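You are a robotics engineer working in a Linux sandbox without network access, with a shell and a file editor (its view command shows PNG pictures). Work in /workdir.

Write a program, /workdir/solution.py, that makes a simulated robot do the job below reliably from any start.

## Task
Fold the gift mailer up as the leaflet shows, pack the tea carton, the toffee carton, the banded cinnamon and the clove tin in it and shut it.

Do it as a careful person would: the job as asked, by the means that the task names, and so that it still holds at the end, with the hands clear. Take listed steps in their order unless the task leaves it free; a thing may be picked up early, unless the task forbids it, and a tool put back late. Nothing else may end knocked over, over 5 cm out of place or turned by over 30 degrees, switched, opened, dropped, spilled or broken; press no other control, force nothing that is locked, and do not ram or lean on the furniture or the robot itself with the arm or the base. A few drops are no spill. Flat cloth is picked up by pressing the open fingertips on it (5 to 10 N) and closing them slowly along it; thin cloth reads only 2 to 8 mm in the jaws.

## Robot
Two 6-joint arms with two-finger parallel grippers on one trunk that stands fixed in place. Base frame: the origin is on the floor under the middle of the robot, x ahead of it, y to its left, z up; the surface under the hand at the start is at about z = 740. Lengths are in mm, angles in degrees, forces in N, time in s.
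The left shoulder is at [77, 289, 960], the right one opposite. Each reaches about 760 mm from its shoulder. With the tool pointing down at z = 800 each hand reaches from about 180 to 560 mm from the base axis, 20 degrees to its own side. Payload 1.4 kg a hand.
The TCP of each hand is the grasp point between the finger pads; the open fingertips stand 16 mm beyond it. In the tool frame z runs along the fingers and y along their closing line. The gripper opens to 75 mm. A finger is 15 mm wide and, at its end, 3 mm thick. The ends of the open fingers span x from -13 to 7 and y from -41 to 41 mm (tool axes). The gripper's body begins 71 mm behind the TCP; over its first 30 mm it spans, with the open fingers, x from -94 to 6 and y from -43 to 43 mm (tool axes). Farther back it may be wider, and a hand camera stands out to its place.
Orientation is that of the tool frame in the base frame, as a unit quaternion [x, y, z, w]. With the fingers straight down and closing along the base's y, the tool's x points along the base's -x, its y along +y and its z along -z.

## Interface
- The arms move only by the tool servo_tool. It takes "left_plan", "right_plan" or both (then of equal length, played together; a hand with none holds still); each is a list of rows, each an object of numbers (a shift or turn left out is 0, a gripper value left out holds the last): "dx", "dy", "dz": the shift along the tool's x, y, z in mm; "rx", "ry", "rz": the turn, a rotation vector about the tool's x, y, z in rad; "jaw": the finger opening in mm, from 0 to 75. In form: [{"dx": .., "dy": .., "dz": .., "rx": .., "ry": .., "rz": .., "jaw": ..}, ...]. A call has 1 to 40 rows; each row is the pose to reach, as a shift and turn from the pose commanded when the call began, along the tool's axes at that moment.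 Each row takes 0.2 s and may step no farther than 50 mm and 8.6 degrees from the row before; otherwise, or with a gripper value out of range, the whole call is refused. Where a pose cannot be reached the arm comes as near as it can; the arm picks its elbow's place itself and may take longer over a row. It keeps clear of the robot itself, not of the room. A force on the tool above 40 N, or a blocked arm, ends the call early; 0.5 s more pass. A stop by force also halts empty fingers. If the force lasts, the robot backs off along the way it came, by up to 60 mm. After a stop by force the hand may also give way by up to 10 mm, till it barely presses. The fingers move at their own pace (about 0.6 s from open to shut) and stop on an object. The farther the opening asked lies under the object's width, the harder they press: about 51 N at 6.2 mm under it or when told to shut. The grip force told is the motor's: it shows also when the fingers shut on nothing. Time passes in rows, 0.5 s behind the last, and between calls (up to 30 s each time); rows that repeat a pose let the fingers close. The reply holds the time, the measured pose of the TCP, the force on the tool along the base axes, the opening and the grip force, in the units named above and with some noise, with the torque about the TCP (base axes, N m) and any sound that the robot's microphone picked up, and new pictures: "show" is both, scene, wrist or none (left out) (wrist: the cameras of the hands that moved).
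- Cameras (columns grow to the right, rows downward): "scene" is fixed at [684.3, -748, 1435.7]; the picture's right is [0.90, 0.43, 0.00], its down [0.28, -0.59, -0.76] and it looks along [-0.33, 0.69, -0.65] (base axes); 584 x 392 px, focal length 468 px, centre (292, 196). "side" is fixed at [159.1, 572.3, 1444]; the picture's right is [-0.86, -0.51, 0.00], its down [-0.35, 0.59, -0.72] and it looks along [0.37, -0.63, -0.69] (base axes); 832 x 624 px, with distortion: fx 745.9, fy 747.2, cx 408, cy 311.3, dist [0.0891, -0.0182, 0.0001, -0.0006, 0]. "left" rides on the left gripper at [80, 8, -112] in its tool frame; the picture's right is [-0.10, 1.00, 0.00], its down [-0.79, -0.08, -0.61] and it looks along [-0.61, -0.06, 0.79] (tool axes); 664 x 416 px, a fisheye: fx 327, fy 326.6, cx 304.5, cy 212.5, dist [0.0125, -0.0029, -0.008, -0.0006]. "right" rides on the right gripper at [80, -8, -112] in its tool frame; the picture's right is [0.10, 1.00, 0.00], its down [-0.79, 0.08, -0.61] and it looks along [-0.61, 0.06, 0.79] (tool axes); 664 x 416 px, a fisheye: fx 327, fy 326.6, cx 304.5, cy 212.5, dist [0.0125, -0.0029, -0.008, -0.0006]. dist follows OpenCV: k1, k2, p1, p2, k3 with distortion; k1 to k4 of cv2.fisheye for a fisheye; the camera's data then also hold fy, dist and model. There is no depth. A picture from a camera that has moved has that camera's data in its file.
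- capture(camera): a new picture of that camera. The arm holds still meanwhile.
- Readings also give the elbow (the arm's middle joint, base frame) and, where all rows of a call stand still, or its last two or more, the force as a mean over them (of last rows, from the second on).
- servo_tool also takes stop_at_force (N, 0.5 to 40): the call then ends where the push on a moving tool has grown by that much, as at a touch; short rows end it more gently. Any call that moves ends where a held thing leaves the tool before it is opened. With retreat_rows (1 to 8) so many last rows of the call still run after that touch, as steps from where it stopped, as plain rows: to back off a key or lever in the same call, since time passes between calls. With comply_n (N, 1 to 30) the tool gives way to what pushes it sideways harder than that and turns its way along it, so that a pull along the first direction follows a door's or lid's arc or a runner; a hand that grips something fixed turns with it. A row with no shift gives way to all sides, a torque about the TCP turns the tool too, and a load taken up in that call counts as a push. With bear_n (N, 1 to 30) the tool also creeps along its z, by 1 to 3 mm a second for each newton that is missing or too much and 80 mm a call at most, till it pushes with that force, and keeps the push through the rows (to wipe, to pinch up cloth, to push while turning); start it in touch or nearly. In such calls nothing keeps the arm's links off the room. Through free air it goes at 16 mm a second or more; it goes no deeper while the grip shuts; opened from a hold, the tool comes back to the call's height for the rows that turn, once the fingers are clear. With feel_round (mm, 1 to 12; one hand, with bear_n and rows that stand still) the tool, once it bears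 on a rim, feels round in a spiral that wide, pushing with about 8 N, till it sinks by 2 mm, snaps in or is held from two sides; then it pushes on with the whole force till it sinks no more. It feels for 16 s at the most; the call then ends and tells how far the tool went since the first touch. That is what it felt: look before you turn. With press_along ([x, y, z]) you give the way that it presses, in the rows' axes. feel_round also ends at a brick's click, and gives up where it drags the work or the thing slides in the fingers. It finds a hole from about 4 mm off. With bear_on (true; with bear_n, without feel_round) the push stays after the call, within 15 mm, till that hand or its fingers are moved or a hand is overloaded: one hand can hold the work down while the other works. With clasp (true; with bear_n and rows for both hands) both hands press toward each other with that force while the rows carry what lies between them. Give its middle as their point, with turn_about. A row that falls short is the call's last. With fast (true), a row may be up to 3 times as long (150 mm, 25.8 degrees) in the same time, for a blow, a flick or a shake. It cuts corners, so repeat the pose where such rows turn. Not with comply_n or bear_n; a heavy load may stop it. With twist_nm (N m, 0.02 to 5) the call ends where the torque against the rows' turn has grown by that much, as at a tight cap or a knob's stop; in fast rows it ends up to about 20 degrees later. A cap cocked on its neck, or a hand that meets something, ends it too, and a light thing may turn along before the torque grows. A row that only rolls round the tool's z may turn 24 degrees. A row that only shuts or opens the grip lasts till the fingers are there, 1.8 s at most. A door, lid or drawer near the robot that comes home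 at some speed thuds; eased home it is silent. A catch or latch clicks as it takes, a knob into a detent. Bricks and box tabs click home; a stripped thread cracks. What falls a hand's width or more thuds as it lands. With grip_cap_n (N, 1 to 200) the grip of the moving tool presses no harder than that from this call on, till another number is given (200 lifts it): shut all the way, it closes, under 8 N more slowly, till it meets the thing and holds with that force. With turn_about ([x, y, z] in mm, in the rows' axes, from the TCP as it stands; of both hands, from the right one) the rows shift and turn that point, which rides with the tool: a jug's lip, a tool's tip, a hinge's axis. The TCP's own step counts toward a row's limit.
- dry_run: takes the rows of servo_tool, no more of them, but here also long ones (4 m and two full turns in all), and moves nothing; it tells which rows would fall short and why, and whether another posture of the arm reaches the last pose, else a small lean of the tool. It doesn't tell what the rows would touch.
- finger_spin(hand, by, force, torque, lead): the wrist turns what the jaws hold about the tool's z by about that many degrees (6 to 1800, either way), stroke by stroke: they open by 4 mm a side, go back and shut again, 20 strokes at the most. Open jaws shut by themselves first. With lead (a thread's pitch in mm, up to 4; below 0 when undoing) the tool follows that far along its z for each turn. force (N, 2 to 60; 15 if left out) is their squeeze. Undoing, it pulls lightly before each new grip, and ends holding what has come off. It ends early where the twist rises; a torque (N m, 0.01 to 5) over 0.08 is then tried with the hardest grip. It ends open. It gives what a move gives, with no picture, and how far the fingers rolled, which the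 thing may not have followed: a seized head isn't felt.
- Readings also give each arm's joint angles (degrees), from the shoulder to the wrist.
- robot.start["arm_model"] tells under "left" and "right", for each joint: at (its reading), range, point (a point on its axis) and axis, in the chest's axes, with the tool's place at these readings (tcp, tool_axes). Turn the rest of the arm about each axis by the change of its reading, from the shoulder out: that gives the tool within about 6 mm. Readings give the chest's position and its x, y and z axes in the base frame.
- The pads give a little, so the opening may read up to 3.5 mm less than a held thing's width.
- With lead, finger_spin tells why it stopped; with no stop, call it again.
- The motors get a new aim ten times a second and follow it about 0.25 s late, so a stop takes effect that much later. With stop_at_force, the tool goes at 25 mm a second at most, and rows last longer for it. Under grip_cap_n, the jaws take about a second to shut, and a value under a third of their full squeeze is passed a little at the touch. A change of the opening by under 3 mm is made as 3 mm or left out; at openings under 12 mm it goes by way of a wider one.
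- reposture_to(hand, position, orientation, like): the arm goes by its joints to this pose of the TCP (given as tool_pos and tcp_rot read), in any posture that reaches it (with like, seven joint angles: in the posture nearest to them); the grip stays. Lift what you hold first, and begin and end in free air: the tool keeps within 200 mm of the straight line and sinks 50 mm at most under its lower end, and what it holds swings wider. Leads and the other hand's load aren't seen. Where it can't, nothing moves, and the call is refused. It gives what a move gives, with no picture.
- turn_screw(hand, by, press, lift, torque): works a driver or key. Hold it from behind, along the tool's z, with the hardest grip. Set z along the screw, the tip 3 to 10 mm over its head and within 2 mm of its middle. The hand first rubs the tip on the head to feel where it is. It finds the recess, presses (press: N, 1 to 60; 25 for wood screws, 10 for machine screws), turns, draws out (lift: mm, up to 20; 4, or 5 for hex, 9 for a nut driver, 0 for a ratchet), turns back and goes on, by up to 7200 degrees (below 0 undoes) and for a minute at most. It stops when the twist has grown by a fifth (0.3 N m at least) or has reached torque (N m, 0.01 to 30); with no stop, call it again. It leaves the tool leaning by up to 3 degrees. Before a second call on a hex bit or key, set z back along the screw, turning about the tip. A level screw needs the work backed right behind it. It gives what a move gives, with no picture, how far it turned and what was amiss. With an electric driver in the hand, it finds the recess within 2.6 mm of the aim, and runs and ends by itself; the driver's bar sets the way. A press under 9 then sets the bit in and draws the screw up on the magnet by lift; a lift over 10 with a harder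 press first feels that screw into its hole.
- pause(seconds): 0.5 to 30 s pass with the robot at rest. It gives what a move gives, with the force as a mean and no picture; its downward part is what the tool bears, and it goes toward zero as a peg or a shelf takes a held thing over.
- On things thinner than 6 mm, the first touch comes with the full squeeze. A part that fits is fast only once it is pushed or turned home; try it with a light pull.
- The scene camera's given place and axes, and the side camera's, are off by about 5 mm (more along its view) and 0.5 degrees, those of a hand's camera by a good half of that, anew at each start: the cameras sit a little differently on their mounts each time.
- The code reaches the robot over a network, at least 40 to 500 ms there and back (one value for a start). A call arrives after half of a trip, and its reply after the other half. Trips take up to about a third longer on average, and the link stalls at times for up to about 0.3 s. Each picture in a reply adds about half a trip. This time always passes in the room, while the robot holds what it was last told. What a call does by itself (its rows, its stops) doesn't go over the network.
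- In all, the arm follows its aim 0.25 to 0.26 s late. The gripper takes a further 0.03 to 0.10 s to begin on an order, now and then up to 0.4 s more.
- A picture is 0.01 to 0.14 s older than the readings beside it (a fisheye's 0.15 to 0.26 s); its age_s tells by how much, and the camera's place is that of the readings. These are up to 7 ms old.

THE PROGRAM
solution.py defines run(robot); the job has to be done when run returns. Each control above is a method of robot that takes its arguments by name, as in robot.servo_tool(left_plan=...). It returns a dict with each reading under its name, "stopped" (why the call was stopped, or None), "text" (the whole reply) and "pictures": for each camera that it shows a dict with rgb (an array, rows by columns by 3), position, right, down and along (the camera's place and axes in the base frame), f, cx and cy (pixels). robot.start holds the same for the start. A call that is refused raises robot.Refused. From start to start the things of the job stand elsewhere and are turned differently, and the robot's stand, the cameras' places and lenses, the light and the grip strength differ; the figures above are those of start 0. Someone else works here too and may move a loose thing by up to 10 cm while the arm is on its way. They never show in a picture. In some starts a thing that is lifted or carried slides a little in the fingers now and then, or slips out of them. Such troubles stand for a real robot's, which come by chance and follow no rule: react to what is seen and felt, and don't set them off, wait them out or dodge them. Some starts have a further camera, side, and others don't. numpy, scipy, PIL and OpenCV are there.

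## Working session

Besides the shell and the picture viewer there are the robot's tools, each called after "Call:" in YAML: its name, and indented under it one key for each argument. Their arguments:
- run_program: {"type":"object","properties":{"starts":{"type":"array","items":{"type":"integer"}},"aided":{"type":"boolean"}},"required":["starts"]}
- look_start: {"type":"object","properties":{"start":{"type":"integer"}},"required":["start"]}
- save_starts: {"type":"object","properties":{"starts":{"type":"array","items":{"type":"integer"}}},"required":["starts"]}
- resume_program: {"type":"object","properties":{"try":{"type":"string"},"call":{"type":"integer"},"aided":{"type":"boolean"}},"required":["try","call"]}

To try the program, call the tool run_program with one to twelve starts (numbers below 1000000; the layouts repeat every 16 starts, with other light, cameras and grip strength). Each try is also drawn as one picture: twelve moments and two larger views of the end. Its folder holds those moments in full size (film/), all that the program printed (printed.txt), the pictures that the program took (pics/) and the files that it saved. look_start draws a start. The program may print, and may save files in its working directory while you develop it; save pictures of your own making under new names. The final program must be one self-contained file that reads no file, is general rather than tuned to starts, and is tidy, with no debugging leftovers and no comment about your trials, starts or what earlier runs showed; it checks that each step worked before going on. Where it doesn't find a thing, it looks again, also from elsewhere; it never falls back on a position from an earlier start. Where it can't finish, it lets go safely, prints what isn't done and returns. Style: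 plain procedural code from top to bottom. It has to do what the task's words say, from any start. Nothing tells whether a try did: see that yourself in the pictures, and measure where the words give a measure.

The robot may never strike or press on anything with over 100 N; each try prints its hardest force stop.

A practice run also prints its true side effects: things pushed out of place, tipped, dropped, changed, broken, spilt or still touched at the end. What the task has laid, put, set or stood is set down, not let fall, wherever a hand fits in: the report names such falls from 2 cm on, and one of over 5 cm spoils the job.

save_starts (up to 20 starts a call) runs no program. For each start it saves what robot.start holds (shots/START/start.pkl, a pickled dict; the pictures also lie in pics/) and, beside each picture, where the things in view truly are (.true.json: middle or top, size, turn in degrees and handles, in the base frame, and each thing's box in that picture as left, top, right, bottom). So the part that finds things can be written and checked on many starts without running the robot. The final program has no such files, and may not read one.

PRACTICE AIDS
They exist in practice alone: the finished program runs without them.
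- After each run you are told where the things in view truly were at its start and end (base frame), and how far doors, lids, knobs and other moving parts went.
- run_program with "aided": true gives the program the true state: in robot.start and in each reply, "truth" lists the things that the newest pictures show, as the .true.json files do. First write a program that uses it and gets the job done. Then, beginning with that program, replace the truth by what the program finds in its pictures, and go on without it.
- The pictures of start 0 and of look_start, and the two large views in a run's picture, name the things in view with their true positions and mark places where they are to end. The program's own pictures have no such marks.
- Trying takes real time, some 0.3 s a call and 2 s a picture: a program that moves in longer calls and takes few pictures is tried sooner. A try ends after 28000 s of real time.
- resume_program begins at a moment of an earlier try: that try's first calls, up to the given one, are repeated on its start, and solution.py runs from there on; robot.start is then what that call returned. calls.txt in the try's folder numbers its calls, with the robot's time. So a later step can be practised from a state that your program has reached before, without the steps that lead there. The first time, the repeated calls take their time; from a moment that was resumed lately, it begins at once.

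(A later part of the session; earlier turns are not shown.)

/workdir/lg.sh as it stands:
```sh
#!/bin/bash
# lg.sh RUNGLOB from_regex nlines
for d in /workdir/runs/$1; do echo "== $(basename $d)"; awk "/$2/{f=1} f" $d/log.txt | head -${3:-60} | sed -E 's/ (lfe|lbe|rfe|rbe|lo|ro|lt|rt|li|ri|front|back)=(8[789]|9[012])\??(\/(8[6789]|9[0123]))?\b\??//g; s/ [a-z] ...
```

```bash
cd /workdir; cat runs/075*/log.txt | cut -c1-330; ./lg.sh '076*' . 80
```

```text
!! dry_run None right hand would fall short: row 25, 26, 27, 28, 29, 30, 31, 32, 33, 34, 35 (row 25: the arm would meet the robot's body; short by 6.0 mm and 0.0 degrees; no clear posture reaches the last pose from here)
peel -20 75 x 222 short 6.0 (np.float64(41.66066007263691), 'body', 'plate') (np.float64(41.66066007263691), 'body', 'plate')
!! dry_run None right hand would fall short: row 25, 26, 27, 28, 29, 30, 31, 32, 33, 34, 35 (row 25: the arm would meet the robot's body; short by 6.0 mm and 0.0 degrees; no clear posture reaches the last pose from here)
peel -20 0 x 222 short 6.0 (np.float64(41.66066007263691), 'body', 'plate') (np.float64(41.66066007263691), 'body', 'plate')
!! dry_run None right hand would fall short: row 25, 26, 27, 28, 29, 30, 31, 32, 33, 34, 35 (row 25: the arm would meet the robot's body; short by 6.0 mm and 0.0 degrees; no clear posture reaches the last pose from here)
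peel 10 75 x 222 short 6.0 (np.float64(32.892553229817196), 'finger', 'plate') (np.float64(32.892553229817196), 'finger', 'plate')
!! dry_run None right hand would fall short: row 25, 26, 27, 28, 29, 30, 31, 32, 33, 34, 35 (row 25: the arm would meet the robot's body; short by 6.0 mm and 0.0 degrees; no clear posture reaches the last pose from here)
peel 10 0 x 222 short 6.0 (np.float64(32.892553229817196), 'finger', 'plate') (np.float64(41.00000000001165), 'body', 'plate')
!! dry_run None right hand would fall short: row 25, 26, 27, 28, 29, 30, 31, 32, 33, 34, 35 (row 25: the arm would meet the robot's body; short by 5.0 mm and 0.0 degrees; no clear posture reaches the last pose from here)
peel 50 75 x 222 short 5.0 (np.float64(32.22727272729293), 'finger', 'plate') (np.float64(32.22727272729293), 'finger', 'plate')
!! dry_run None right hand would fall short: row 25, 26, 27, 28, 29, 30, 31, 32, 33, 34, 35 (row 25: the arm would meet the robot's body; short by 5.0 mm and 0.0 degrees; no clear posture reaches the last pose from here)
peel 50 0 x 222 short 5.0 (np.float64(32.22727272729293), 'finger', 'plate') (np.float64(44.89705504075147), 'body', 'plate')
!! dry_run None right hand would fall short: row 21, 22, 23, 24, 25, 26, 27, 28, 29, 30, 31, 32, 33, 34, 35 (row 21: the arm would meet the robot's body; short by 5.0 mm and 0.0 degrees; no clear posture reaches the last pose from here)
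scoop 10 75 x 246 short 5.0 (np.float64(35.90076494494485), 'finger', 'plate') (np.float64(35.90076494494485), 'finger', 'plate')
!! dry_run None right hand would fall short: row 21, 22, 23, 24, 25, 26, 27, 28, 29, 30, 31, 32, 33, 34, 35 (row 21: the arm would meet the robot's body; short by 5.0 mm and 0.0 degrees; no clear posture reaches the last pose from here)
scoop 10 0 x 246 short 5.0 (np.float64(35.90076494494485), 'finger', 'plate') (np.float64(38.62208660965186), 'body', 'plate')
!! dry_run None right hand would fall short: row 22, 23, 24, 25, 26, 27, 28, 29, 30, 31, 32, 33, 34, 35 (row 22: the arm would meet the robot's body; short by 3.0 mm and 0.0 degrees; no clear posture reaches the last pose from here)
scoop 50 75 x 240 short 3.0 (np.float64(27.574969889508765), 'finger', 'plate') (np.float64(27.574969889508765), 'finger', 'plate')
!! dry_run None right hand would fall short: row 22, 23, 24, 25, 26, 27, 28, 29, 30, 31, 32, 33, 34, 35 (row 22: the arm would meet the robot's body; short by 3.0 mm and 0.0 degrees; no clear posture reaches the last pose from here)
scoop 50 0 x 240 short 3.0 (np.float64(27.574969889508765), 'finger', 'plate') (np.float64(35.222838037383575), 'body', 'plate')
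!! dry_run None right hand would fall short: row 15, 16, 17, 18, 19, 20, 21, 22, 23, 24, 25, 26, 27, 28, 29, 30, 31, 32, 33, 34, 35 (row 15: the arm would meet the robot's body; short by 8.0 mm and 0.0 degrees; no clear posture reaches the last pose from here)
cam 0 75 x 282 short 8.0 (np.float64(16.043953850458976), 'cam', 'plate') (np.float64(16.043953850458976), 'cam', 'plate')
!! dry_run None right hand would fall short: row 15, 16, 17, 18, 19, 20, 21, 22, 23, 24, 25, 26, 27, 28, 29, 30, 31, 32, 33, 34, 35 (row 15: the arm would meet the robot's body; short by 8.0 mm and 0.0 degrees; no clear posture reaches the last pose from here)
cam 0 0 x 282 short 8.0 (np.float64(16.043953850458976), 'cam', 'plate') (np.float64(16.043953850458976), 'cam', 'plate')
!! dry_run None right hand would fall short: row 7, 8, 9, 10, 11, 12, 13, 14, 15, 16, 17, 18, 19, 20, 21, 22, 23, 24, 25, 26, 27, 28, 29, 30, 31, 32, 33, 34, 35 (row 7: the arm would meet the other arm; short by 7.0 mm and 0.0 degrees; no clear posture reaches the last pose from here)
cam right hand would fall short: row 7, 8, 9, 10, 11, 12, 13, 14, 15, 16, 17, 18, 19, 20, 21, 22, 23, 24, 25, 26, 27, 28, 29, 30, 31, 32, 33, 34, 35 (row 7: the arm would meet the other arm; short by 7.0 mm and 0.0 degrees; no clear posture reaches the last pose from here)
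!! dry_run None right hand would fall short: row 7, 8, 9, 10, 11, 12, 13, 14, 15, 16, 17, 18, 19, 20, 21, 22, 23, 24, 25, 26, 27, 28, 29, 30, 31, 32, 33, 34, 35 (row 7: the arm would meet the other arm; short by 7.0 mm and 0.0 degrees; no clear posture reaches the last pose from here)
cam right hand would fall short: row 7, 8, 9, 10, 11, 12, 13, 14, 15, 16, 17, 18, 19, 20, 21, 22, 23, 24, 25, 26, 27, 28, 29, 30, 31, 32, 33, 34, 35 (row 7: the arm would meet the other arm; short by 7.0 mm and 0.0 degrees; no clear posture reaches the last pose from here)
== 076_start0
f 23ri 288 0.33 mis 0.005 [386 -15 1][383.7 -14.8 0.7] li=22/22 ri=22/21
12N in [-49.3 -46.1 4.1] out [-126.7 -46.2 1.9] w 75.0 F [ 0.5 1.2 -14.7] [386 -15 1] li=22 ri=22
bear in [-54.7 -49.1 1.5] out [-131.8 -49.2 0.1] w 74.7 F [ -1.3 0.5 -17.5] [386 -15 1] li=22 ri=22
shut in [-63.4 -48.7 2.6] out [-125.8 -48.3 1.1] w 60.0 F [ -1.6 -0. -15.8] [383 -15 1] li=22 ri=22
rolled in [-60.1 -49.4 2.4] out [-98.2 -48.9 38.5] w 50.1 F [ -2.5 0.7 -16.3] [383 -16 1] li=22 ri=22
peel 60.0 50.1
f 24le, 25ri, 26sc 1632 0.31 mis 0.001 [382 -16 1][380.2 -17.7 0.7] front=0?/10 li=22/21 ri=22/21
NOT DONE {front: 16}
f 27ri 311 0.49 mis 0.006 [382 -16 1][380.1 -17.6 0.7] front=0/4 li=22/22 ri=22/21
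12N in [-49.4 -48.1 4.3] out [-126.7 -48. 2.2] w 75.0 F [ 0.1 0.6 -12.9] [382 -16 1] li=22 ri=22
bear in [-54.7 -49.8 1.7] out [-131.8 -49.8 0.4] w 74.7 F [ -1.4 0.2 -16.7] [382 -16 1] li=22 ri=22
shut in [-62.4 -49.9 2.7] out [-125.1 -49.4 1.3] w 60.3 F [ -1.6 0.1 -16.3] [379 -17 1] li=22 ri=22
rolled in [-58.1 -50.6 1.8] out [-97.1 -50.4 38.2] w 51.0 F [ -2.2 0.6 -15.5] [379 -17 1] li=22 ri=22
peel 60.3 51.0
f 28le, 29ri, 30sc 1642 0.32 mis 0.001 [378 -18 1][375.9 -19.2 0.5] front=0?/10 li=22/21 ri=22/21
NOT DONE {front: 16}
f 31ri 317 0.47 mis 0.006 [378 -18 1][375.9 -19.1 0.5] front=0/3 li=22/21 ri=22/21
12N in [-48.9 -47.1 4.5] out [-126.2 -46.9 2.2] w 75.0 F [ 0.2 0.8 -13.5] [378 -18 1] li=22 ri=22
bear in [-54.8 -50.3 1.7] out [-131.9 -49.8 0.4] w 74.7 F [ -1.4 0.2 -16.6] [377 -18 1] li=22 ri=22
shut in [-64.3 -49.5 2.4] out [-125.8 -48.9 1.1] w 59.1 F [ -1.6 -0.2 -15.3] [375 -19 1] li=22 ri=22
rolled in [-58.3 -49.3 1.6] out [-97.6 -48.9 37.8] w 51.0 F [ -2.2 0.6 -15.3] [375 -19 1] li=22 ri=22
peel 59.1 51.0
f 32le, 33ri, 34sc 1667 0.32 mis 0.001 [374 -20 0][371.7 -21. 0.4] front=0?/6 li=22/21 ri=22/21
NOT DONE {front: 16}
TROUBLE could not fold: front
[374 -20 0][371.7 -21. 0.4] front=0?/6 li=22/21 ri=22/21
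```

```bash
cd /workdir && ls && wc parts/* && cat D.py && cat solution.py
```

```text
D.py
F.py
L.py
V.py
__pycache__
dev.py
kin.py
last.sh
lg.sh
lib0.py
log.txt
parts
pics
runs
s0.pkl
shots
show.py
solution.py
start0
  205  1193  8892 parts/10_model.py
  313  1769 14950 parts/20_see.py
  112   713  5413 parts/25_find.py
  233  1266 10010 parts/30_move.py
   70   352  2836 parts/35_goods.py
  264  1604 12005 parts/40_arrange.py
  290  1811 13335 parts/50_fold.py
   31   153  1305 parts/60_pack.py
   84   491  3815 parts/70_shut.py
  184   597  5918 parts/80_steps.py
 1786  9949 78479 total
# dev harness: wraps the robot, logs, checks clearances, saves state
import glob,pickle,signal,time,os
for _f in sorted(glob.glob('/workdir/parts/[0-8]*.py')):exec(compile(open(_f).read(),_f,'exec'))
from scipy.ndimage import distance_transform_edt
from scipy.spatial import cKDTree
np.set_printoptions(precision=1,suppress=True,linewidth=200)
LOG=open('log.txt','w');T={};N={'calls':0,'pics':0,'clock':0}
def say(*a):print(*a,file=LOG,flush=True)
ALIAS={'front':'front wall','back':'back wall','tuck':'tuck flap','outer':'outer wall','top':'wall top','inner':'inner wall','wing':'lid wing'}
def tname(n):return 'gift mailer '+' '.join(n.split()[:-1]+[ALIAS.get(n.split()[-1],n.split()[-1])])
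def short(n):return n if ' ' not in n else ''.join(w[0] for w in n.split())
def truth(est=False):
    if 'gift mailer' not in T:return 'est '+str(belief['values'][:3])+' '.join(f"{short(n)}={belief['values'][i]:.0f}" for n,i in CREASE.items() if abs(belief['values'][i])>1.5)
    m=T['gift mailer'];v=belief['values']
    s=f"[{m['centre'][0]:.0f} {m['centre'][1]:.0f} {wrap(m['yaw']+90):.0f}"+(f" t{m['tilt']}" if m['tilt'] else '')+']'+(str(v[:3]) if est else '')
    b=T.get(tname('back'))
    for n in('left back ear','right back ear'):
        t=T.get(tname(n))
        if t and t['n']==N['calls'] and not(b and b['n']==N['calls']) and t['centre'][2]>745:
            p=turn(Z,-wrap(m['yaw']+90))@(np.array(t['centre'])-m['centre']);o=(np.sin(np.radians(t['now']))*26);c=np.array([56.5-p[0],p[2]])
            b=T[tname('back')]=dict(n=N['calls'],now=wrap(180-np.degrees(np.arctan2(c[1],c[0])+np.arctan2(o,30.5))))
    for n,i in CREASE.items():
        t=T.get(tname(n))
        if t and (abs(t['now'])>1.5 or est and abs(v[i])>1.5):s+=f" {short(n)}={t['now']:.0f}"+('' if t['n']==N['calls'] else '?')+(f"/{v[i]:.0f}" if est else '')
    return s
def local(p):return turn(Z,-belief['values'][2])@(p-at(0,0,0))
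def push(h,pt=TIP):
    a=arms[h];p,R,ps,ax=forward(h,a['read']);J=np.cross(ax,p+R@pt-ps)/1000;w=1/(FRICTION*STIFFNESS)
    return turn(Z,-belief['values'][2])@np.linalg.lstsq(J*w[:,None],(a['sent']-a['read']-.7*a['way']*FRICTION)*STIFFNESS*w,rcond=None)[0]
def rep(tag,h=None,pt=TIP):
    say(tag,*([h[0],local(where(h,pt)[0]),'F',push(h,pt),'w',arms[h]['width']] if h else []),truth())
DIST=[distance_transform_edt(np.pad(BLANK[::2,::2]!=k,100,constant_values=True)).astype(np.float32) for k in range(len(NAMES))]
def cloud(h,q,jaw):
    P=[]
    for d in np.arange(0,88,7.):
        x0=np.interp(d,[0,56,66,87],[-8,-55,-85,-94]);t=np.interp(d,[0,25,76,87],[2.5,5,24,5])
        for x in np.linspace(x0,6,int((6-x0)/10)+2):
            P+=[(x,s*(jaw/2+y),16-d,0,d>20) for s in(1,-1) for y in(0,t)]
    P+=[(x,y,z,0,2) for x in np.linspace(-94,6,9) for y in np.linspace(-43,43,8) for z in(-71,-101)]
    P+=[(-44,0,z,33,2) for z in(-110,-130,-150,-170)]+[(90,8*SIDE[h],-122,22,3)]+[(x,0,-135,7,3) for x in(0,20,40,60)]+[(x,y,-106,4,2) for x in(-60,-44,-28) for y in(-47,47)]
    P=np.array(P,float);p,R,ps,ax,_=true_tool(h,q,belief['values']);W=np.c_[p+P[:,:3]@R.T,P[:,3:]]
    for a,b,r in((5,3,36),(3,2,32)):W=np.r_[W,[np.r_[ps[a]+(ps[b]-ps[a])*t,r,4] for t in np.linspace(0,1,5 if a==5 else 9)]]
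    f=unit(np.cross(ax[3],ps[4]-ps[3]))*SIDE[h]*-1*(1 if h=='right' else -1)
    f=f*np.sign(f@forward(h,np.r_[q[:4],90,0])[1][:,0])*-1
    for t in(45,65,85):
        for a in range(0,360,45):W=np.r_[W,[np.r_[ps[4]+f*t+26*(np.cos(a/57.3)*ax[3]+np.sin(a/57.3)*np.cross(f,ax[3])),5,5]]]
    return W
PART=['tip','finger','body','cam','arm','motor']
def clearance(h,q,jaw,values=None):
    W=cloud(h,q,jaw);W=W[W[:,4]>0];rots,sh=panel_frames(belief['values'] if values is None else values);out=[]
    for k,n in enumerate(NAMES):
        f=(W[:,:3]-sh[k])@rots[k];c=np.clip(np.round(f[:,:2]+400),0,799).astype(int)
        d=np.hypot(DIST[k][c[:,1],c[:,0]],f[:,2])-W[:,3]-1.4;i=d.argmin();out.append((d[i],PART[int(W[i,4])],n))
    d=W[:,2]-W[:,3]-TABLE;i=d.argmin();out.append((d[i],PART[int(W[i,4])],'table'))
    d=np.hypot(np.maximum(W[:,0]-130,0),np.maximum(np.abs(W[:,2]-878)-15,0))-W[:,3];i=d.argmin();out.append((d[i],PART[int(W[i,4])],'plate'))
    return out
def apart(ql,qr):
    a,b=cloud('left',ql,arms['left']['jaw']),cloud('right',qr,arms['right']['jaw'])
    return (np.linalg.norm(a[:,None,:3]-b[None,:,:3],axis=2)-a[:,None,3]-b[None,:,3]).min()
class Wrap:
    def __init__(s,r):s.r=r;s.start=r.start;s.Refused=r.Refused;s.note(r.start)
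    def note(s,r):
        N['clock']=r.get('clock',N['clock'])
        for t in r.get('truth',[]):T[t['name']]=dict(t,n=N['calls'])
        return r
    def __getattr__(s,k):
        def f(**kw):
            r=getattr(s.r,k)(**kw);N['calls']+=1
            big={h[0]:(r[h+'_force'],np.round(arms[h]['force']).tolist()) for h in SIDE if h+'_force' in r and np.linalg.norm(r[h+'_force'])>N.get('big',32)}
            if big:say('      force',k[:5],big)
            if 'left the tool' in (r['stopped'] or ''):say('   (lost)')
            elif r['stopped'] or 'short' in r['text']:say('!!',k,r['stopped'],' | '.join(l for l in r['text'].split('\n') if not l.startswith(('left_','right_','chest','clock')))[:500])
            for l in r['text'].split('\n'):
                if 'sound' in l or 'click' in l or 'heard' in l:say('   ~~',l[:200])
            if r['stopped'] and 'left the tool' not in r['stopped']:
                for h in SIDE:
                    if h+'_joint angles' in r:
                        q=np.delete(np.array(r[h+'_joint angles'],float),2);p,R=true_tool(h,q,belief['values'])[:2];say('   at',h,local(p+R@TIP),'q',q,'F',r[h+'_force'],[(round(c[0]),)+c[1:] for c in sorted(clearance(h,q,arms[h]['width']))[:3]])
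            return s.note(r)
        return f
def begin(robot,state=None,limit=900):
    signal.alarm(limit)
    if state:
        st=pickle.load(open(state if state[0]=='/' else glob.glob(f'/workdir/runs/{state}.pkl')[0],'rb'))
        arms.update(st[0]);belief.update(st[1]);T.update(st[2]);N.update(st[3])
        if len(st)>4 and 'room' in globals():room.update(st[4])
    robot=Wrap(robot)
    if not state:
        start_belief()
        for h in SIDE:arms[h]=dict(jaw=75.)
        note_readings(robot.start)
        for h in SIDE:rest_where_read(h)
    return robot
def save(name):
    pickle.dump((arms,belief,T,N,globals().get('room',{})),open(name+'.pkl','wb'));say('SAVED',name,'call',N['calls'],'t',N['clock'],truth(True))
def overlay(view,reach=3):
    v=belief['values'];cam=true_camera(view,v);im=(255*(view['rgb'][...,::-1]/255.)**.8).astype(np.uint8).copy()
    pn,p,a,fr=visible_edges(v,cam[0])
    for q in project(view,cam,p):cv2.circle(im,tuple(np.int32(q*4+.5)),2,(0,0,255),-1,shift=2)
    pn,p,a,ms,ns,sc=match_edges(view,v,reach)
    for q,m in zip(project(view,cam,p),ms*sc):cv2.circle(im,tuple(np.int32(q*4+.5)),3,(0,255,0) if abs(m)<1.2 else (0,255,255),-1,shift=2)
    return im
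_fit=fit_views
def fit_views(views,*a,**k):
    st=pickle.dumps((belief,arms,T));r=_fit(views,*a,**k)
    for v in views:
        if 'id' not in v:
            N['pics']+=1;v['id']=N['pics']
            pickle.dump(({k:w for k,w in v.items() if k not in('hue','light','card','table','kind')},st),open(f"v{v['id']:03d}.pk",'wb'))
        cv2.imwrite(f"o{v['id']:03d}_{v['name']}.jpg",overlay(v))
    say('  fit',[f"{v['id']}{v['name'][:2]}" for v in views],r[0],round(r[1],2),f'mis {misfit(views):.3f}',truth(True));return r
def from_truth():
    m=T['gift mailer'];assume(PLACE,[*m['centre'][:2],wrap(m['yaw']+90)],np.array([3,3,1]))

_move=move
def move(robot,hand,*a,**k):
    _move(robot,hand,*a,**k)
    if N.get('verbose',1):rep('   mv '+str(local(a[-1][0])),hand,k.get('point',TIP))
def jd(h):
    a=arms[h];say('      dq',h[0],np.round(a['sent']-a['read']-.7*a['way']*FRICTION,2),'tau',np.round(100*(a['sent']-a['read']-.7*a['way']*FRICTION)*STIFFNESS),'q',a['read'])

def peek(robot,cam,tag=''):
    v=photograph(robot,cam);rep(tag,cam if cam in SIDE else None);return v
def tell(*names):
    for n,i in CREASE.items():
        t=T.get(tname(n))
        if t and t['n']>=N['calls']-3 and (not names or n in names or short(n) in names):assume(i,t['now'],2.)

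def dbg(robot,h,tag,out):
    if not N.get('dbg'):return
    photograph(robot,h);R=where(h)[1]
    say(tag,'in',local(where(h,fingertip(R,-out,arms[h]['width']))[0]),'out',local(where(h,fingertip(R,out,arms[h]['width']))[0]),'w',arms[h]['width'],'F',push(h),truth())

def goods():say('   goods',{n[:3]:(local(np.array(T[n]['centre'])).round().astype(int).tolist(),round(wrap(T[n]['yaw']-belief['values'][2],180)),T[n]['tilt']) for n in GOODS if n in T})
def play(robot,state=None,first=None,last=None,limit=3000,verbose=0,dbg=0):
    robot=begin(robot,state,limit);N['verbose']=verbose;N['dbg']=dbg
    names=[s.__name__ for s in STEPS]
    try:
        for s in STEPS[names.index(first) if first else 0:names.index(last)+1 if last else None]:
            s(robot);save(s.__name__)
        say('DONE')
    except Trouble as e:
        say('TROUBLE',e);photograph(robot,'scene');say(truth(True))
import sys; sys.path.insert(0,'/workdir')
from D import *
import D
S=int(os.getcwd().split('start')[-1])
def run(robot):
    if S==0:
        N['dbg']=1;play(robot,'074_start0/raise_edges','raise_front_edge','turn_ears_in',limit=900,dbg=1)
    else:
        robot=begin(robot,limit=200);h='right'
        for name,rot,z in(('peel',tool((0,.45,-1),(0,-1,0)),-20),('peel',tool((0,.45,-1),(0,-1,0)),10),('peel',tool((0,.45,-1),(0,-1,0)),50),('scoop',turn(Y,-12)@tool((0,.8,-1),(0,-1,0)),10),('scoop',turn(Y,-12)@tool((0,.8,-1),(0,-1,0)),50),('cam',holding(10),0),('cam',holding(36),10)):
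          for jaw in(75,0):
            rows=[]
            for x in np.r_[420,np.arange(360,160,-6)]:
                q=inverse(h,np.array([x,-45,TABLE+z])-rot@TIP,rot)[0];rows.append((x,q))
            r=robot.dry_run(right_plan=[dict(zip(("dx","dy","dz","rx","ry","rz"),gap(h,arms[h]['sent'],q).tolist()),jaw=float(jaw)) for x,q in rows])
            m=re.search(r'row (\d+):[^;]*body; short by ([\d.]+)',r['text'])
            if m:x,q=rows[int(m[1])-1];say(name,z,jaw,'x',x,'short',m[2],clearance(h,q,75)[-1],clearance(h,q,jaw)[-1])
            else:say(name,r['text'][:300])
```

```bash
cd /workdir && cat parts/10_model* parts/20_see*
```

```text
import re
from contextlib import suppress
from copy import deepcopy

import cv2
import numpy as np
from scipy.ndimage import (binary_opening, distance_transform_edt, gaussian_filter,
                           gaussian_filter1d, label, map_coordinates)
from scipy.spatial.transform import Rotation

TABLE = 740.0
CARD = 2.8
X, Y, Z = np.eye(3)
SIDE = {"left": 1, "right": -1}
OTHER = {"left": "right", "right": "left"}


def unit(vector):
    return vector / (np.linalg.norm(vector, axis=-1, keepdims=True) + 1e-12)


def dot(a, b):
    return np.sum(a * b, axis=-1)


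def turn(axis, degrees):
    x, y, z = axis
    cross = np.array([[0, -z, y], [z, 0, -x], [-y, x, 0]])
    angle = np.radians(degrees)
    return np.eye(3) + np.sin(angle) * cross + (1 - np.cos(angle)) * cross @ cross


def wrap(degrees, period=360):
    return (degrees + period / 2) % period - period / 2


# ---------------------------------------------------------------- the arms

JOINT_POINTS = np.array([[60, 0, 960], [80, 0, 960], [80, 0, 1224], [325, 0, 1284],
                         [325, 0, 1210], [325, 0, 1174.0]]) - 300 * Y
JOINT_AXES = np.array([Z, Y, Y, Y, -X, -Z])
JOINT_ZERO = np.array([0, 0, 90, 90, 90, 0.0])
JOINT_LOW = np.array([-148, -88, 2, -88, 2, -118.0])
JOINT_HIGH = np.array([173, 118, 175, 88, 178, 118.0])
TOOL_ZERO = np.array([281, -300, 1043.7])
TOOL_DOWN = np.diag([-1, 1, -1.0])


def forward(hand, joints):
    """TCP, tool axes, and a point on and the direction of each joint's axis."""
    rot, shift, points, axes = np.eye(3), np.zeros(3), [], []
    for point, axis, angle in zip(JOINT_POINTS, JOINT_AXES, joints - JOINT_ZERO):
        points.append(rot @ point + shift)
        axes.append(rot @ axis)
        step = turn(axis, angle)
        shift = shift + rot @ (point - step @ point)
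        rot = rot @ step
    mirror = np.diag([1, -SIDE[hand], 1])
    return (mirror @ (rot @ TOOL_ZERO + shift), mirror @ rot @ TOOL_DOWN @ mirror,
            np.array(points) @ mirror, -SIDE[hand] * np.array(axes) @ mirror)


def inverse(hand, position, rot):
    """Joint angles for a tool pose, and the room left to the nearest limit."""
    mirror = np.diag([1, -SIDE[hand], 1])
    position, rot = mirror @ position, mirror @ rot @ mirror
    wrist = position - 166.3 * rot[:, 2] - 44 * rot[:, 0] - JOINT_POINTS[0]
    swing = np.degrees(np.arctan2(wrist[1], wrist[0]))
    rot = turn(Z, -swing) @ rot
    pitch = np.arctan2(-rot[0, 2], -rot[2, 2])
    lean = -np.degrees(np.arcsin(np.clip(rot[1, 2], -1, 1)))
    rest = (turn(Y, np.degrees(pitch)) @ turn(-X, lean)).T @ rot @ TOOL_DOWN
    out = np.hypot(wrist[0], wrist[1]) - 20 + 74 * np.sin(pitch)
    up = wrist[2] + 74 * np.cos(pitch)
    upper, fore, span = 264, np.hypot(245, 60), np.hypot(out, up)
    bend = np.arccos(np.clip((span**2 - upper**2 - fore**2) / (2 * upper * fore), -1, 1))
    shoulder = np.arctan2(out, up) - np.arctan2(fore * np.sin(bend), upper + fore * np.cos(bend))
    elbow = bend + np.arctan2(60, 245)
    joints = np.r_[swing, np.degrees([shoulder, elbow, pitch + np.pi - shoulder - elbow]),
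                   90 + lean, -np.degrees(np.arctan2(rest[1, 0], rest[0, 0]))]
    return joints, min((joints - JOINT_LOW).min(), (JOINT_HIGH - joints).min(),
                       upper + fore - span)


# -------------------------------------------------------------- the mailer
# Its own axes: x from the front wall to the lid, y to the left, z up.

def mirrored(half):
    return half + [(x, -y) for x, y in half[::-1]]


def lay_out_panels():
    """Each panel's parent, its way out from its crease, that crease's place, and its outline."""
    panels = {
        "base": (None, X, 0, mirrored([(-56.5, 103.2), (56.5, 103.2)])),
        "front": ("base", -X, 56.5, mirrored(
            [(-56.5, 100), (-119.2, 100), (-119.2, 10), (-113, 8), (-109.5, 3)])),
        "back": ("base", X, 56.5, mirrored([(56.5, 100), (119.5, 100)])),
        "lid": ("back", X, 119.5, mirrored([(119.5, 92), (229.5, 92)])),
        "tuck": ("lid", X, 229.5, mirrored(
            [(229.5, 87.8), (264, 87.8), (275, 85), (283.5, 77), (286.3, 66)])),
    }
    ear = np.array([(59, 100), (59, 152), (102, 152), (115.6, 128), (117, 100)])
    wing = [(120, 92), (124.4, 104.4), (135, 120.3), (152, 135.4), (171, 146), (204, 146),
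            (223.6, 92)]
    inner = [(54, 173), (51, 233.7), (41, 233.7), (39, 236.5), (21, 236.5), (19, 233.7)]
    for side, sign in SIDE.items():
        for name, parent, crease, outline in [
            ("front ear", "front", 100, ear * (-1, 1)),
            ("back ear", "back", 100, ear),
            ("wing", "lid", 92, wing),
            ("outer", "base", 103.2,
             [(58.2, 103.2), (58.2, 166.3), (-58.2, 166.3), (-58.2, 103.2)]),
            ("top", side + " outer", 166.3, [(54, 166.3), (54, 173), (-54, 173), (-54, 166.3)]),
            ("inner", side + " top", 173, inner + [(-x, y) for x, y in inner[::-1]]),
        ]:
            panels[f"{side} {name}"] = (parent, sign * Y, crease, np.array(outline) * (1, sign))
    return panels


PANELS = lay_out_panels()
NAMES = list(PANELS)
PARENTS = [NAMES.index(panel[0]) if panel[0] else -1 for panel in PANELS.values()]
SLOTS = [np.array([(18.3, 94.3), (41.7, 94.3), (41.7, 98.7), (18.3, 98.7)]) * (a, b)
         for a in (1, -1) for b in (1, -1)]


def draw_blank():
    """The flat blank as a map of panel numbers, two cells a millimetre."""
    chart = np.full((1200, 1200), -1, np.int16)
    shapes = [(panel[3], number) for number, panel in enumerate(PANELS.values())]
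    for outline, number in shapes + [(slot, -1) for slot in SLOTS]:
        cv2.fillPoly(chart, [np.int32(np.round(np.array(outline) * 2 + 600))], number)
    return chart


BLANK = draw_blank()


def panel_at(flat):
    cell = np.clip(np.round(flat[..., :2] * 2 + 600), 0, 1199).astype(int)
    return BLANK[cell[..., 1], cell[..., 0]]


def sample_edges():
    """Points along all edges: panel, place, outward normal, and whether it is a crease."""
    rows = []
    shapes = [(panel[3], number) for number, panel in enumerate(PANELS.values())]
    for outline, number in shapes + [(slot, 0) for slot in SLOTS]:
        corners = np.c_[np.array(outline, float), np.zeros(len(outline))]
        for a, b in zip(corners, np.roll(corners, -1, axis=0)):
            count = int(np.linalg.norm(b - a) / 4)
            for point in a + np.outer((np.arange(count) + 0.5) / max(count, 1), b - a):
                normal = unit(np.cross(b - a, Z))
                if panel_at(point - 1.5 * normal) != number:
                    normal = -normal
                beyond = panel_at(point + 1.5 * normal)
                if beyond < 0 or PARENTS[beyond] != number:
                    rows.append((number, point, normal, beyond >= 0 and beyond == PARENTS[number]))
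    return [np.array(column) for column in zip(*rows)]


def sample_rims():
    """Points round each panel, close enough for its outline to bend in a fisheye picture."""
    rows = []
    for number, panel in enumerate(PANELS.values()):
        corners = np.c_[np.array(panel[3], float), np.zeros(len(panel[3]))]
        for a, b in zip(corners, np.roll(corners, -1, axis=0)):
            count = 1 + int(np.linalg.norm(b - a) / 30)
            rows += [(number, point) for point in np.linspace(a, b, count, endpoint=False)]
    return [np.array(column) for column in zip(*rows)]


EDGE_PANEL, EDGE_POINT, EDGE_NORMAL, EDGE_CREASE = sample_edges()
RIM_PANEL, RIM_POINT = sample_rims()

# What is estimated: the mailer's place, its creases, and the errors of joints and cameras.
PLACE = slice(0, 3)
CREASE = {name: 2 + number for number, name in enumerate(NAMES) if number}
BUILD = {"left": slice(19, 32), "right": slice(32, 45)}
PLAY = {"left": slice(45, 51), "right": slice(51, 57)}
MOUNT = {"left": slice(57, 63), "right": slice(63, 69), "scene": slice(69, 75),
         "side": slice(75, 81)}


def panel_frames(values):
    """For each panel the turn and shift that take the flat blank to the room."""
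    rots = [turn(Z, values[2])]
    shifts = [np.array([values[0], values[1], TABLE + CARD / 2])]
    for name, parent in zip(NAMES[1:], PARENTS[1:]):
        out, crease = PANELS[name][1:3]
        step = turn((out[1], -out[0], 0), values[CREASE[name]])
        shifts.append(shifts[parent] + rots[parent] @ (out - step @ out) * crease)
        rots.append(rots[parent] @ step)
    return np.array(rots), np.array(shifts)


def card_hits(frames, eye, points):
    """How far from the eye each ray through the points meets each panel (inf for a miss)."""
    rots, shifts = frames
    eyes = np.einsum("kji,kj->ki", rots, eye - shifts)[:, None]
    rays = np.einsum("kji,nj->kni", rots, unit(points - eye))
    far = -eyes[..., 2] / (rays[..., 2] + 1e-9)
    hit = panel_at(eyes + far[..., None] * rays) == np.arange(len(NAMES))[:, None]
    return np.where(hit & (far > 0), far, np.inf)


# ------------------------------------------------------------------ seeing

HUES = {"table": (-0.135, 0.015), "card": (0.07, 0.085), "grey": (0, 0.015),
        "tea carton": (-0.135, 0.14), "toffee carton": (0.28, 0.03),
        "banded cinnamon": (0.17, 0.11), "clove tin": (0.11, 0.24)}
KIND = {name: number for number, name in enumerate(HUES)}
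JOINT_PLAY = np.array([0.1, 0.12, 0.12, 0.25, 0.25, 0.25])
BACKLASH = np.array([0.17, 0.08, 0.06, 0.06, 0.1, 0.06])
belief = {}
arms = {}


def start_belief():
    build = [1, 1.5, 1.5, 2.5, 1.5, 1.5, 5, 5, 5, 3, 3, 0.7, 0.7]
    spread = np.r_[300, 300, 90, np.full(16, 0.2), build, build, JOINT_PLAY, JOINT_PLAY,
                   np.tile([2.5, 2.5, 4, 0.35, 0.35, 0.35], 2), np.tile([5, 5, 8, 0.5, 0.5, 0.5], 2)]
    belief.update(values=np.zeros(len(spread)), cover=np.diag(spread**2))


def assume(index, value, spread):
    """Forget what was known of some estimates and start them anew."""
    belief["values"][index] = value
    belief["cover"][index, :] = belief["cover"][:, index] = 0
    doubt(index, spread)


def doubt(index, spread):
    index = np.arange(len(belief["values"]))[index]
    belief["cover"][index, index] += np.square(spread)


def folded(crease):
    return belief["values"][CREASE[crease]]


def true_tool(hand, joints, values):
    """Where the tool really is: the joints' zeros, the arm's seat and its links are all off."""
    error = values[BUILD[hand]]
    position, rot, points, axes = forward(hand, joints + error[:6] + values[PLAY[hand]])
    slides = np.vstack([X, Y, Z, unit(points[2] - points[1]), unit(points[3] - points[2])])
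    seat = turn(X, error[11]) @ turn(Y, error[12])
    position = points[0] + seat @ (position + error[6:11] @ slides - points[0])
    return position, seat @ rot, points, axes, slides


def take_view(name, picture):
    """A picture with its hue, what each pixel shows, and the joints behind it."""
    rgb = gaussian_filter(picture["rgb"].astype(np.float32), (0.7, 0.7, 0))
    light = rgb.sum(axis=2) + 20
    hue = (rgb[..., :2] - rgb[..., 1:]) / light[..., None]
    off = np.array([np.hypot(hue[..., 0] - a, hue[..., 1] - b) for a, b in HUES.values()])
    view = dict(picture, name=name, hue=hue, light=light, kind=np.uint8(off.argmin(axis=0)),
                card=np.uint8((off[KIND["card"]] < 0.045) & (light > 80)),
                table=np.uint8(off[KIND["table"]] < 0.06))
    if name in SIDE:
        arm = arms[name]
        view.update(read=forward(name, arm["read"]), joints=arm["read"] - arm["way"] * BACKLASH)
    return view


def true_camera(view, values):
    """A camera's place and axes, with the estimated errors taken out."""
    name = view["name"]
    eye, axes = np.array(view["position"]), np.c_[view["right"], view["down"], view["along"]]
    if name in SIDE:
        position, rot = true_tool(name, view["joints"], values)[:2]
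        change = rot @ view["read"][1].T
        eye, axes = position + change @ (eye - view["read"][0]), change @ axes
    error = values[MOUNT[name]]
    return eye + axes @ error[:3], axes @ Rotation.from_rotvec(np.radians(error[3:])).as_matrix()


def project(view, camera, points):
    local = (points - camera[0]) @ camera[1]
    radius = np.hypot(local[..., 0], local[..., 1]) + 1e-9
    angle = np.arctan2(radius, local[..., 2])
    k = view.get("dist", np.zeros(5))
    if view.get("model") == "fisheye":
        bent = np.minimum(angle, 1.3) * np.polyval(np.r_[k[::-1], 1], np.minimum(angle, 1.3)**2)
    else:
        bent = np.tan(np.minimum(angle, 0.9))
        bent = bent * (1 + k[0] * bent**2 + k[1] * bent**4)
    focal = np.array([view["f"], view.get("fy", view["f"])])
    return local[..., :2] * (bent / radius)[..., None] * focal + (view["cx"], view["cy"])


def read(image, pixels, order=1):
    return map_coordinates(image, [pixels[..., 1], pixels[..., 0]], order=order,
                           output=np.float32, cval=0)


def visible_edges(values, eye):
    """The mailer's edge points in sight: panel, place, way across, and what lies behind."""
    frames = rots, shifts = panel_frames(values)
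    rot = rots[EDGE_PANEL]
    points = np.einsum("nij,nj->ni", rot, EDGE_POINT) + shifts[EDGE_PANEL]
    normal, face = np.einsum("nij,nj->ni", rot, EDGE_NORMAL), rot[:, :, 2]
    ray = unit(points - eye)
    across = unit(np.cross(np.cross(face, normal), ray))
    across *= np.sign(dot(across, normal))[:, None]
    hidden = card_hits(frames, eye, points).min(axis=0) < dot(points - eye, ray) - 5
    free = np.isinf(card_hits(frames, eye, points + 4 * across).min(axis=0)) & ~EDGE_CREASE
    skin = np.where(free | (dot(normal, ray) > 0), np.sign(dot(across, face)), 0)
    skin = np.where(EDGE_CREASE, -np.sign(dot(face, ray)), skin)
    points = points + face * (skin * CARD / 2)[:, None]
    return EDGE_PANEL[~hidden], points[~hidden], across[~hidden], free[~hidden]


def match_edges(view, values, reach):
    """Find the edges within reach pixels of where they are expected; the misses are in mm."""
    camera = true_camera(view, values)
    panel, points, across, free = visible_edges(values, camera[0])
    pixels = project(view, camera, points)
    way = project(view, camera, points + across) - pixels
    scale = np.linalg.norm(way, axis=1) + 1e-9
    steps = np.arange(-reach - 5, reach + 5.1, 0.5)
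    lines = pixels[:, None] + steps[:, None] * unit(way)[:, None]
    card, table = read(view["card"], lines, 0), read(view["table"], lines, 0)
    inside = np.maximum(card[:, :-20], card[:, 4:-16])
    red = read(view["hue"][..., 0], lines)
    rim = (red[:, 7:-13] - red[:, 13:-7]) * inside * np.maximum(table[:, 20:], table[:, 16:-4])
    shade = np.log(read(view["light"], lines) + 1)
    line = gaussian_filter1d(np.abs(shade[:, 8:-12] - shade[:, 12:-8]), 3, axis=1)
    line *= inside * np.maximum(card[:, 20:], card[:, 16:-4]) * (reach <= 6)
    strength = np.where(free[:, None], rim / 0.07, line / 0.04)
    best = strength.argmax(axis=1)
    near = np.abs(np.arange(strength.shape[1]) - best[:, None]) <= 4
    weight = near * np.maximum(strength - 0.6 * strength.max(axis=1, keepdims=True), 0)
    miss = weight @ steps[10:-10] / (weight.sum(axis=1) + 1e-9) / scale
    found = (strength.max(axis=1) > 1) & (best > 0) & (best < strength.shape[1] - 1)
    noise = np.where(free, 0.4, 1.2) + 1 / scale
    return panel[found], points[found], across[found], miss[found], noise[found], scale[found]


def sensitivity(view, values, points, across, panel=None):
    """How far the points seem to shift across their edges for a unit of each estimate."""
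    def lever(point, axis):
        return np.radians(dot(across, np.cross(axis, points - point)))

    name = view["name"]
    table = np.zeros((len(points), len(values)))
    eye, axes = true_camera(view, values)
    table[:, MOUNT[name]] = -np.c_[across @ axes, np.transpose([lever(eye, a) for a in axes.T])]
    if panel is None:
        return table
    if name in SIDE:
        pivots, axes, slides = true_tool(name, view["joints"], values)[2:]
        table[:, PLAY[name]] = -np.transpose([lever(*joint) for joint in zip(pivots, axes)])
        table[:, BUILD[name]] = np.c_[table[:, PLAY[name]], -across @ slides.T,
                                      -lever(pivots[0], X), -lever(pivots[0], Y)]
    rots, shifts = panel_frames(values)
    table[:, PLACE] = np.c_[across[:, :2], lever(shifts[0], Z)]
    chain = panel.copy()
    while chain.max(initial=0) > 0:
        for number in np.unique(chain[chain > 0]):
            out, crease = PANELS[NAMES[number]][1:3]
            swing = lever(rots[number] @ out * crease + shifts[number],
                          rots[number] @ np.cross(out, Z))
            table[chain == number, CREASE[NAMES[number]]] = swing[chain == number]
        chain = np.where(chain > 0, np.take(PARENTS, chain), 0)
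    return table


def covered(view, camera, values):
    """How much card and how much table lies inside the mailer's outline, in square mm."""
    rots, shifts = panel_frames(values)
    points = np.einsum("nij,nj->ni", rots[RIM_PANEL], RIM_POINT) + shifts[RIM_PANEL]
    rims = np.int32(np.round(project(view, camera, points) * 16))
    mask = np.zeros(view["card"].shape, np.uint8)
    for number in range(len(NAMES)):
        cv2.fillPoly(mask, [rims[RIM_PANEL == number]], 255, shift=4)
    scale = view["f"] / np.linalg.norm(camera[0] - at(0, 0, 0))
    return np.array([cv2.countNonZero(mask & view[kind]) for kind in ("card", "table")]) / scale**2


def misfit(views):
    """The share of the mailer's outline through which the table shows."""
    values = belief["values"]
    card, table = sum(covered(view, true_camera(view, values), values) for view in views)
    return (table + 100) / (card + table + 100)


def fit_outline(views):
    """Move the much doubted estimates till the mailer's outline covers the card that is seen."""
    start, spread = belief["values"].copy(), np.sqrt(np.diag(belief["cover"]))
    loose = np.flatnonzero(spread[:len(NAMES) + 2] > 3.5)
    cameras = [true_camera(view, start) for view in views]

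    def score(values):
        card, table = sum(covered(view, camera, values) for view, camera in zip(views, cameras))
        return card - table - 25 * np.sum(((values - start) / spread)**2)

    best = start
    for size in (0.8, 0.5, 0.3, 0.2, 0.1, 0.1):
        for index in loose:
            trials = best + np.outer(np.arange(-3, 4) * size * spread[index],
                                     np.arange(len(best)) == index)
            best = max(trials, key=score)
    return best


def fit_views(views, reaches=(12, 6, 4, 3, 3)):
    """Improve the belief by the edges in these views."""
    prior, values = np.linalg.inv(belief["cover"]), fit_outline(views)
    for reach in reaches:
        found = [match_edges(view, values, reach) for view in views]
        table = np.vstack([sensitivity(view, values, points, across, panel)
                           for view, (panel, points, across, *_) in zip(views, found)])
        miss, noise, scale = (np.concatenate(column) for column in list(zip(*found))[3:])
        step = np.zeros(len(values))
        for width in (reach / 2, reach / 4, reach / 5):
            weight = 1 / (1 + ((miss - table @ step) * scale / width)**2) / (2 * noise)**2
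            known = prior + table.T @ (table * weight[:, None])
            step = np.linalg.solve(known, table.T @ (weight * miss)
                                   + prior @ (belief["values"] - values))
        values += step
    belief.update(values=values, cover=np.linalg.inv(known))
    return len(miss), np.median(np.abs(miss - table @ step) * scale)


def support(view, values):
    """How well a view bears out the mailer's edges and outline."""
    camera = true_camera(view, values)
    points, across = visible_edges(values, camera[0])[1:3]
    pixels = project(view, camera, points)
    way = project(view, camera, points + across) - pixels
    lines = pixels[:, None] + np.arange(-2.5, 3)[:, None] * unit(way)[:, None]
    contrast = (np.ptp(np.log(read(view["light"], lines) + 1), axis=1)
                + 2 * np.ptp(read(view["hue"][..., 0], lines), axis=1))
    shown = read(view["card"] | view["table"], lines, 0).mean(axis=1) > 0.5
    weight = shown * np.minimum(np.linalg.norm(way, axis=1), 1)
    return weight @ (np.minimum(contrast / 0.2, 1) - 0.45) + covered(view, camera, values) @ (1, -1) / 200


def find_crease(views, crease):
    """The angle of a crease, searched for over its whole range."""
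    def score(angle):
        values = belief["values"].copy()
        values[CREASE[crease]] = angle
        return sum(support(view, values) for view in views) + 4 * (abs(angle - folded(crease)) < 10)

    return max(folded(crease) % 5 + np.arange(-25, 115, 5), key=score)


def fit_mailer(views, creases):
    """Fit views in which some creases may be anywhere, and the mailer may have been moved."""
    before = deepcopy(belief)
    for spread in ((4, 4, 2), (40, 40, 12), (80, 80, 30)):
        found = {}
        for _ in range(3):
            belief.update(deepcopy(before))
            doubt(PLACE, spread)
            for crease, angle in found.items():
                assume(CREASE[crease], angle, 3)
            fit_views(views)
            changed = {crease: angle for crease in creases
                       if abs((angle := find_crease(views, crease)) - folded(crease)) > 11}
            if not changed:
                break
            say('   rescan',changed)
            found.update(changed)
        if misfit(views) < 0.025:
            return True
    belief.update(before)
    return False


def measure(table, miss, noise):
    """Improve the belief by measurements with these sensitivities."""
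    cover = belief["cover"]
    gain = cover @ table.T @ np.linalg.inv(table @ cover @ table.T + noise**2 * np.eye(len(miss)))
    belief.update(values=belief["values"] + gain @ miss, cover=cover - gain @ table @ cover)


def find_fingertip(brightness, pixel):
    """The middle of the topmost part of the dark finger near a pixel."""
    column, row = np.int32(pixel) - (28, 32)
    patch = brightness[row:row + 58, column:column + 57].astype(float)
    dark, light = np.percentile(patch[-8:], 10), np.percentile(patch[:24], 25)
    share = np.clip((light - patch) / (light - dark + 1e-6) * 2 - 0.5, 0, 1)
    solid = cv2.morphologyEx(np.uint8(share > 0.5), cv2.MORPH_OPEN, np.ones((3, 3)))
    count, labels = cv2.connectedComponents(solid)
    if count < 2 or light < dark + 25:
        return None
    finger = labels == np.bincount(labels[-1], minlength=count)[1:].argmax() + 1
    if finger[:3].any() or not 120 < finger.sum() < 1600:
        return None
    share *= cv2.dilate(np.uint8(finger), np.ones((5, 5)))
    above = np.cumsum(share.sum(axis=1)) - share.sum(axis=1)
    share *= np.clip((30 - above) / (share.sum(axis=1) + 1e-6), 0, 1)[:, None]
    return np.tensordot(np.indices(share.shape)[::-1], share) / share.sum() + (column, row)


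def fit_fingertips(views):
    """Learn how a hand's camera sits from the open fingertips, which are dark in all its views."""
    view, values = views[-1], belief["values"]
    brightness = np.max([view["rgb"] for view in views], axis=(0, 3))
    position, rot = true_tool(view["name"], view["joints"], values)[:2]
    camera = true_camera(view, values)
    tables, misses = [], []
    for point in position + np.array([[5, -38.9, 15], [5, 38.9, 15]]) @ rot.T:
        pixel = project(view, camera, point)
        seen = find_fingertip(brightness, pixel)
        if seen is None:
            return False
        across = aim(point - camera[0], camera[1][:, 0]).T[:2]
        misses.append(np.linalg.solve((project(view, camera, point + across) - pixel).T,
                                      seen - pixel))
        tables.append(sensitivity(view, values, np.array([point, point]), across))
    measure(np.vstack(tables), np.concatenate(misses), 0.3)
    return True
```

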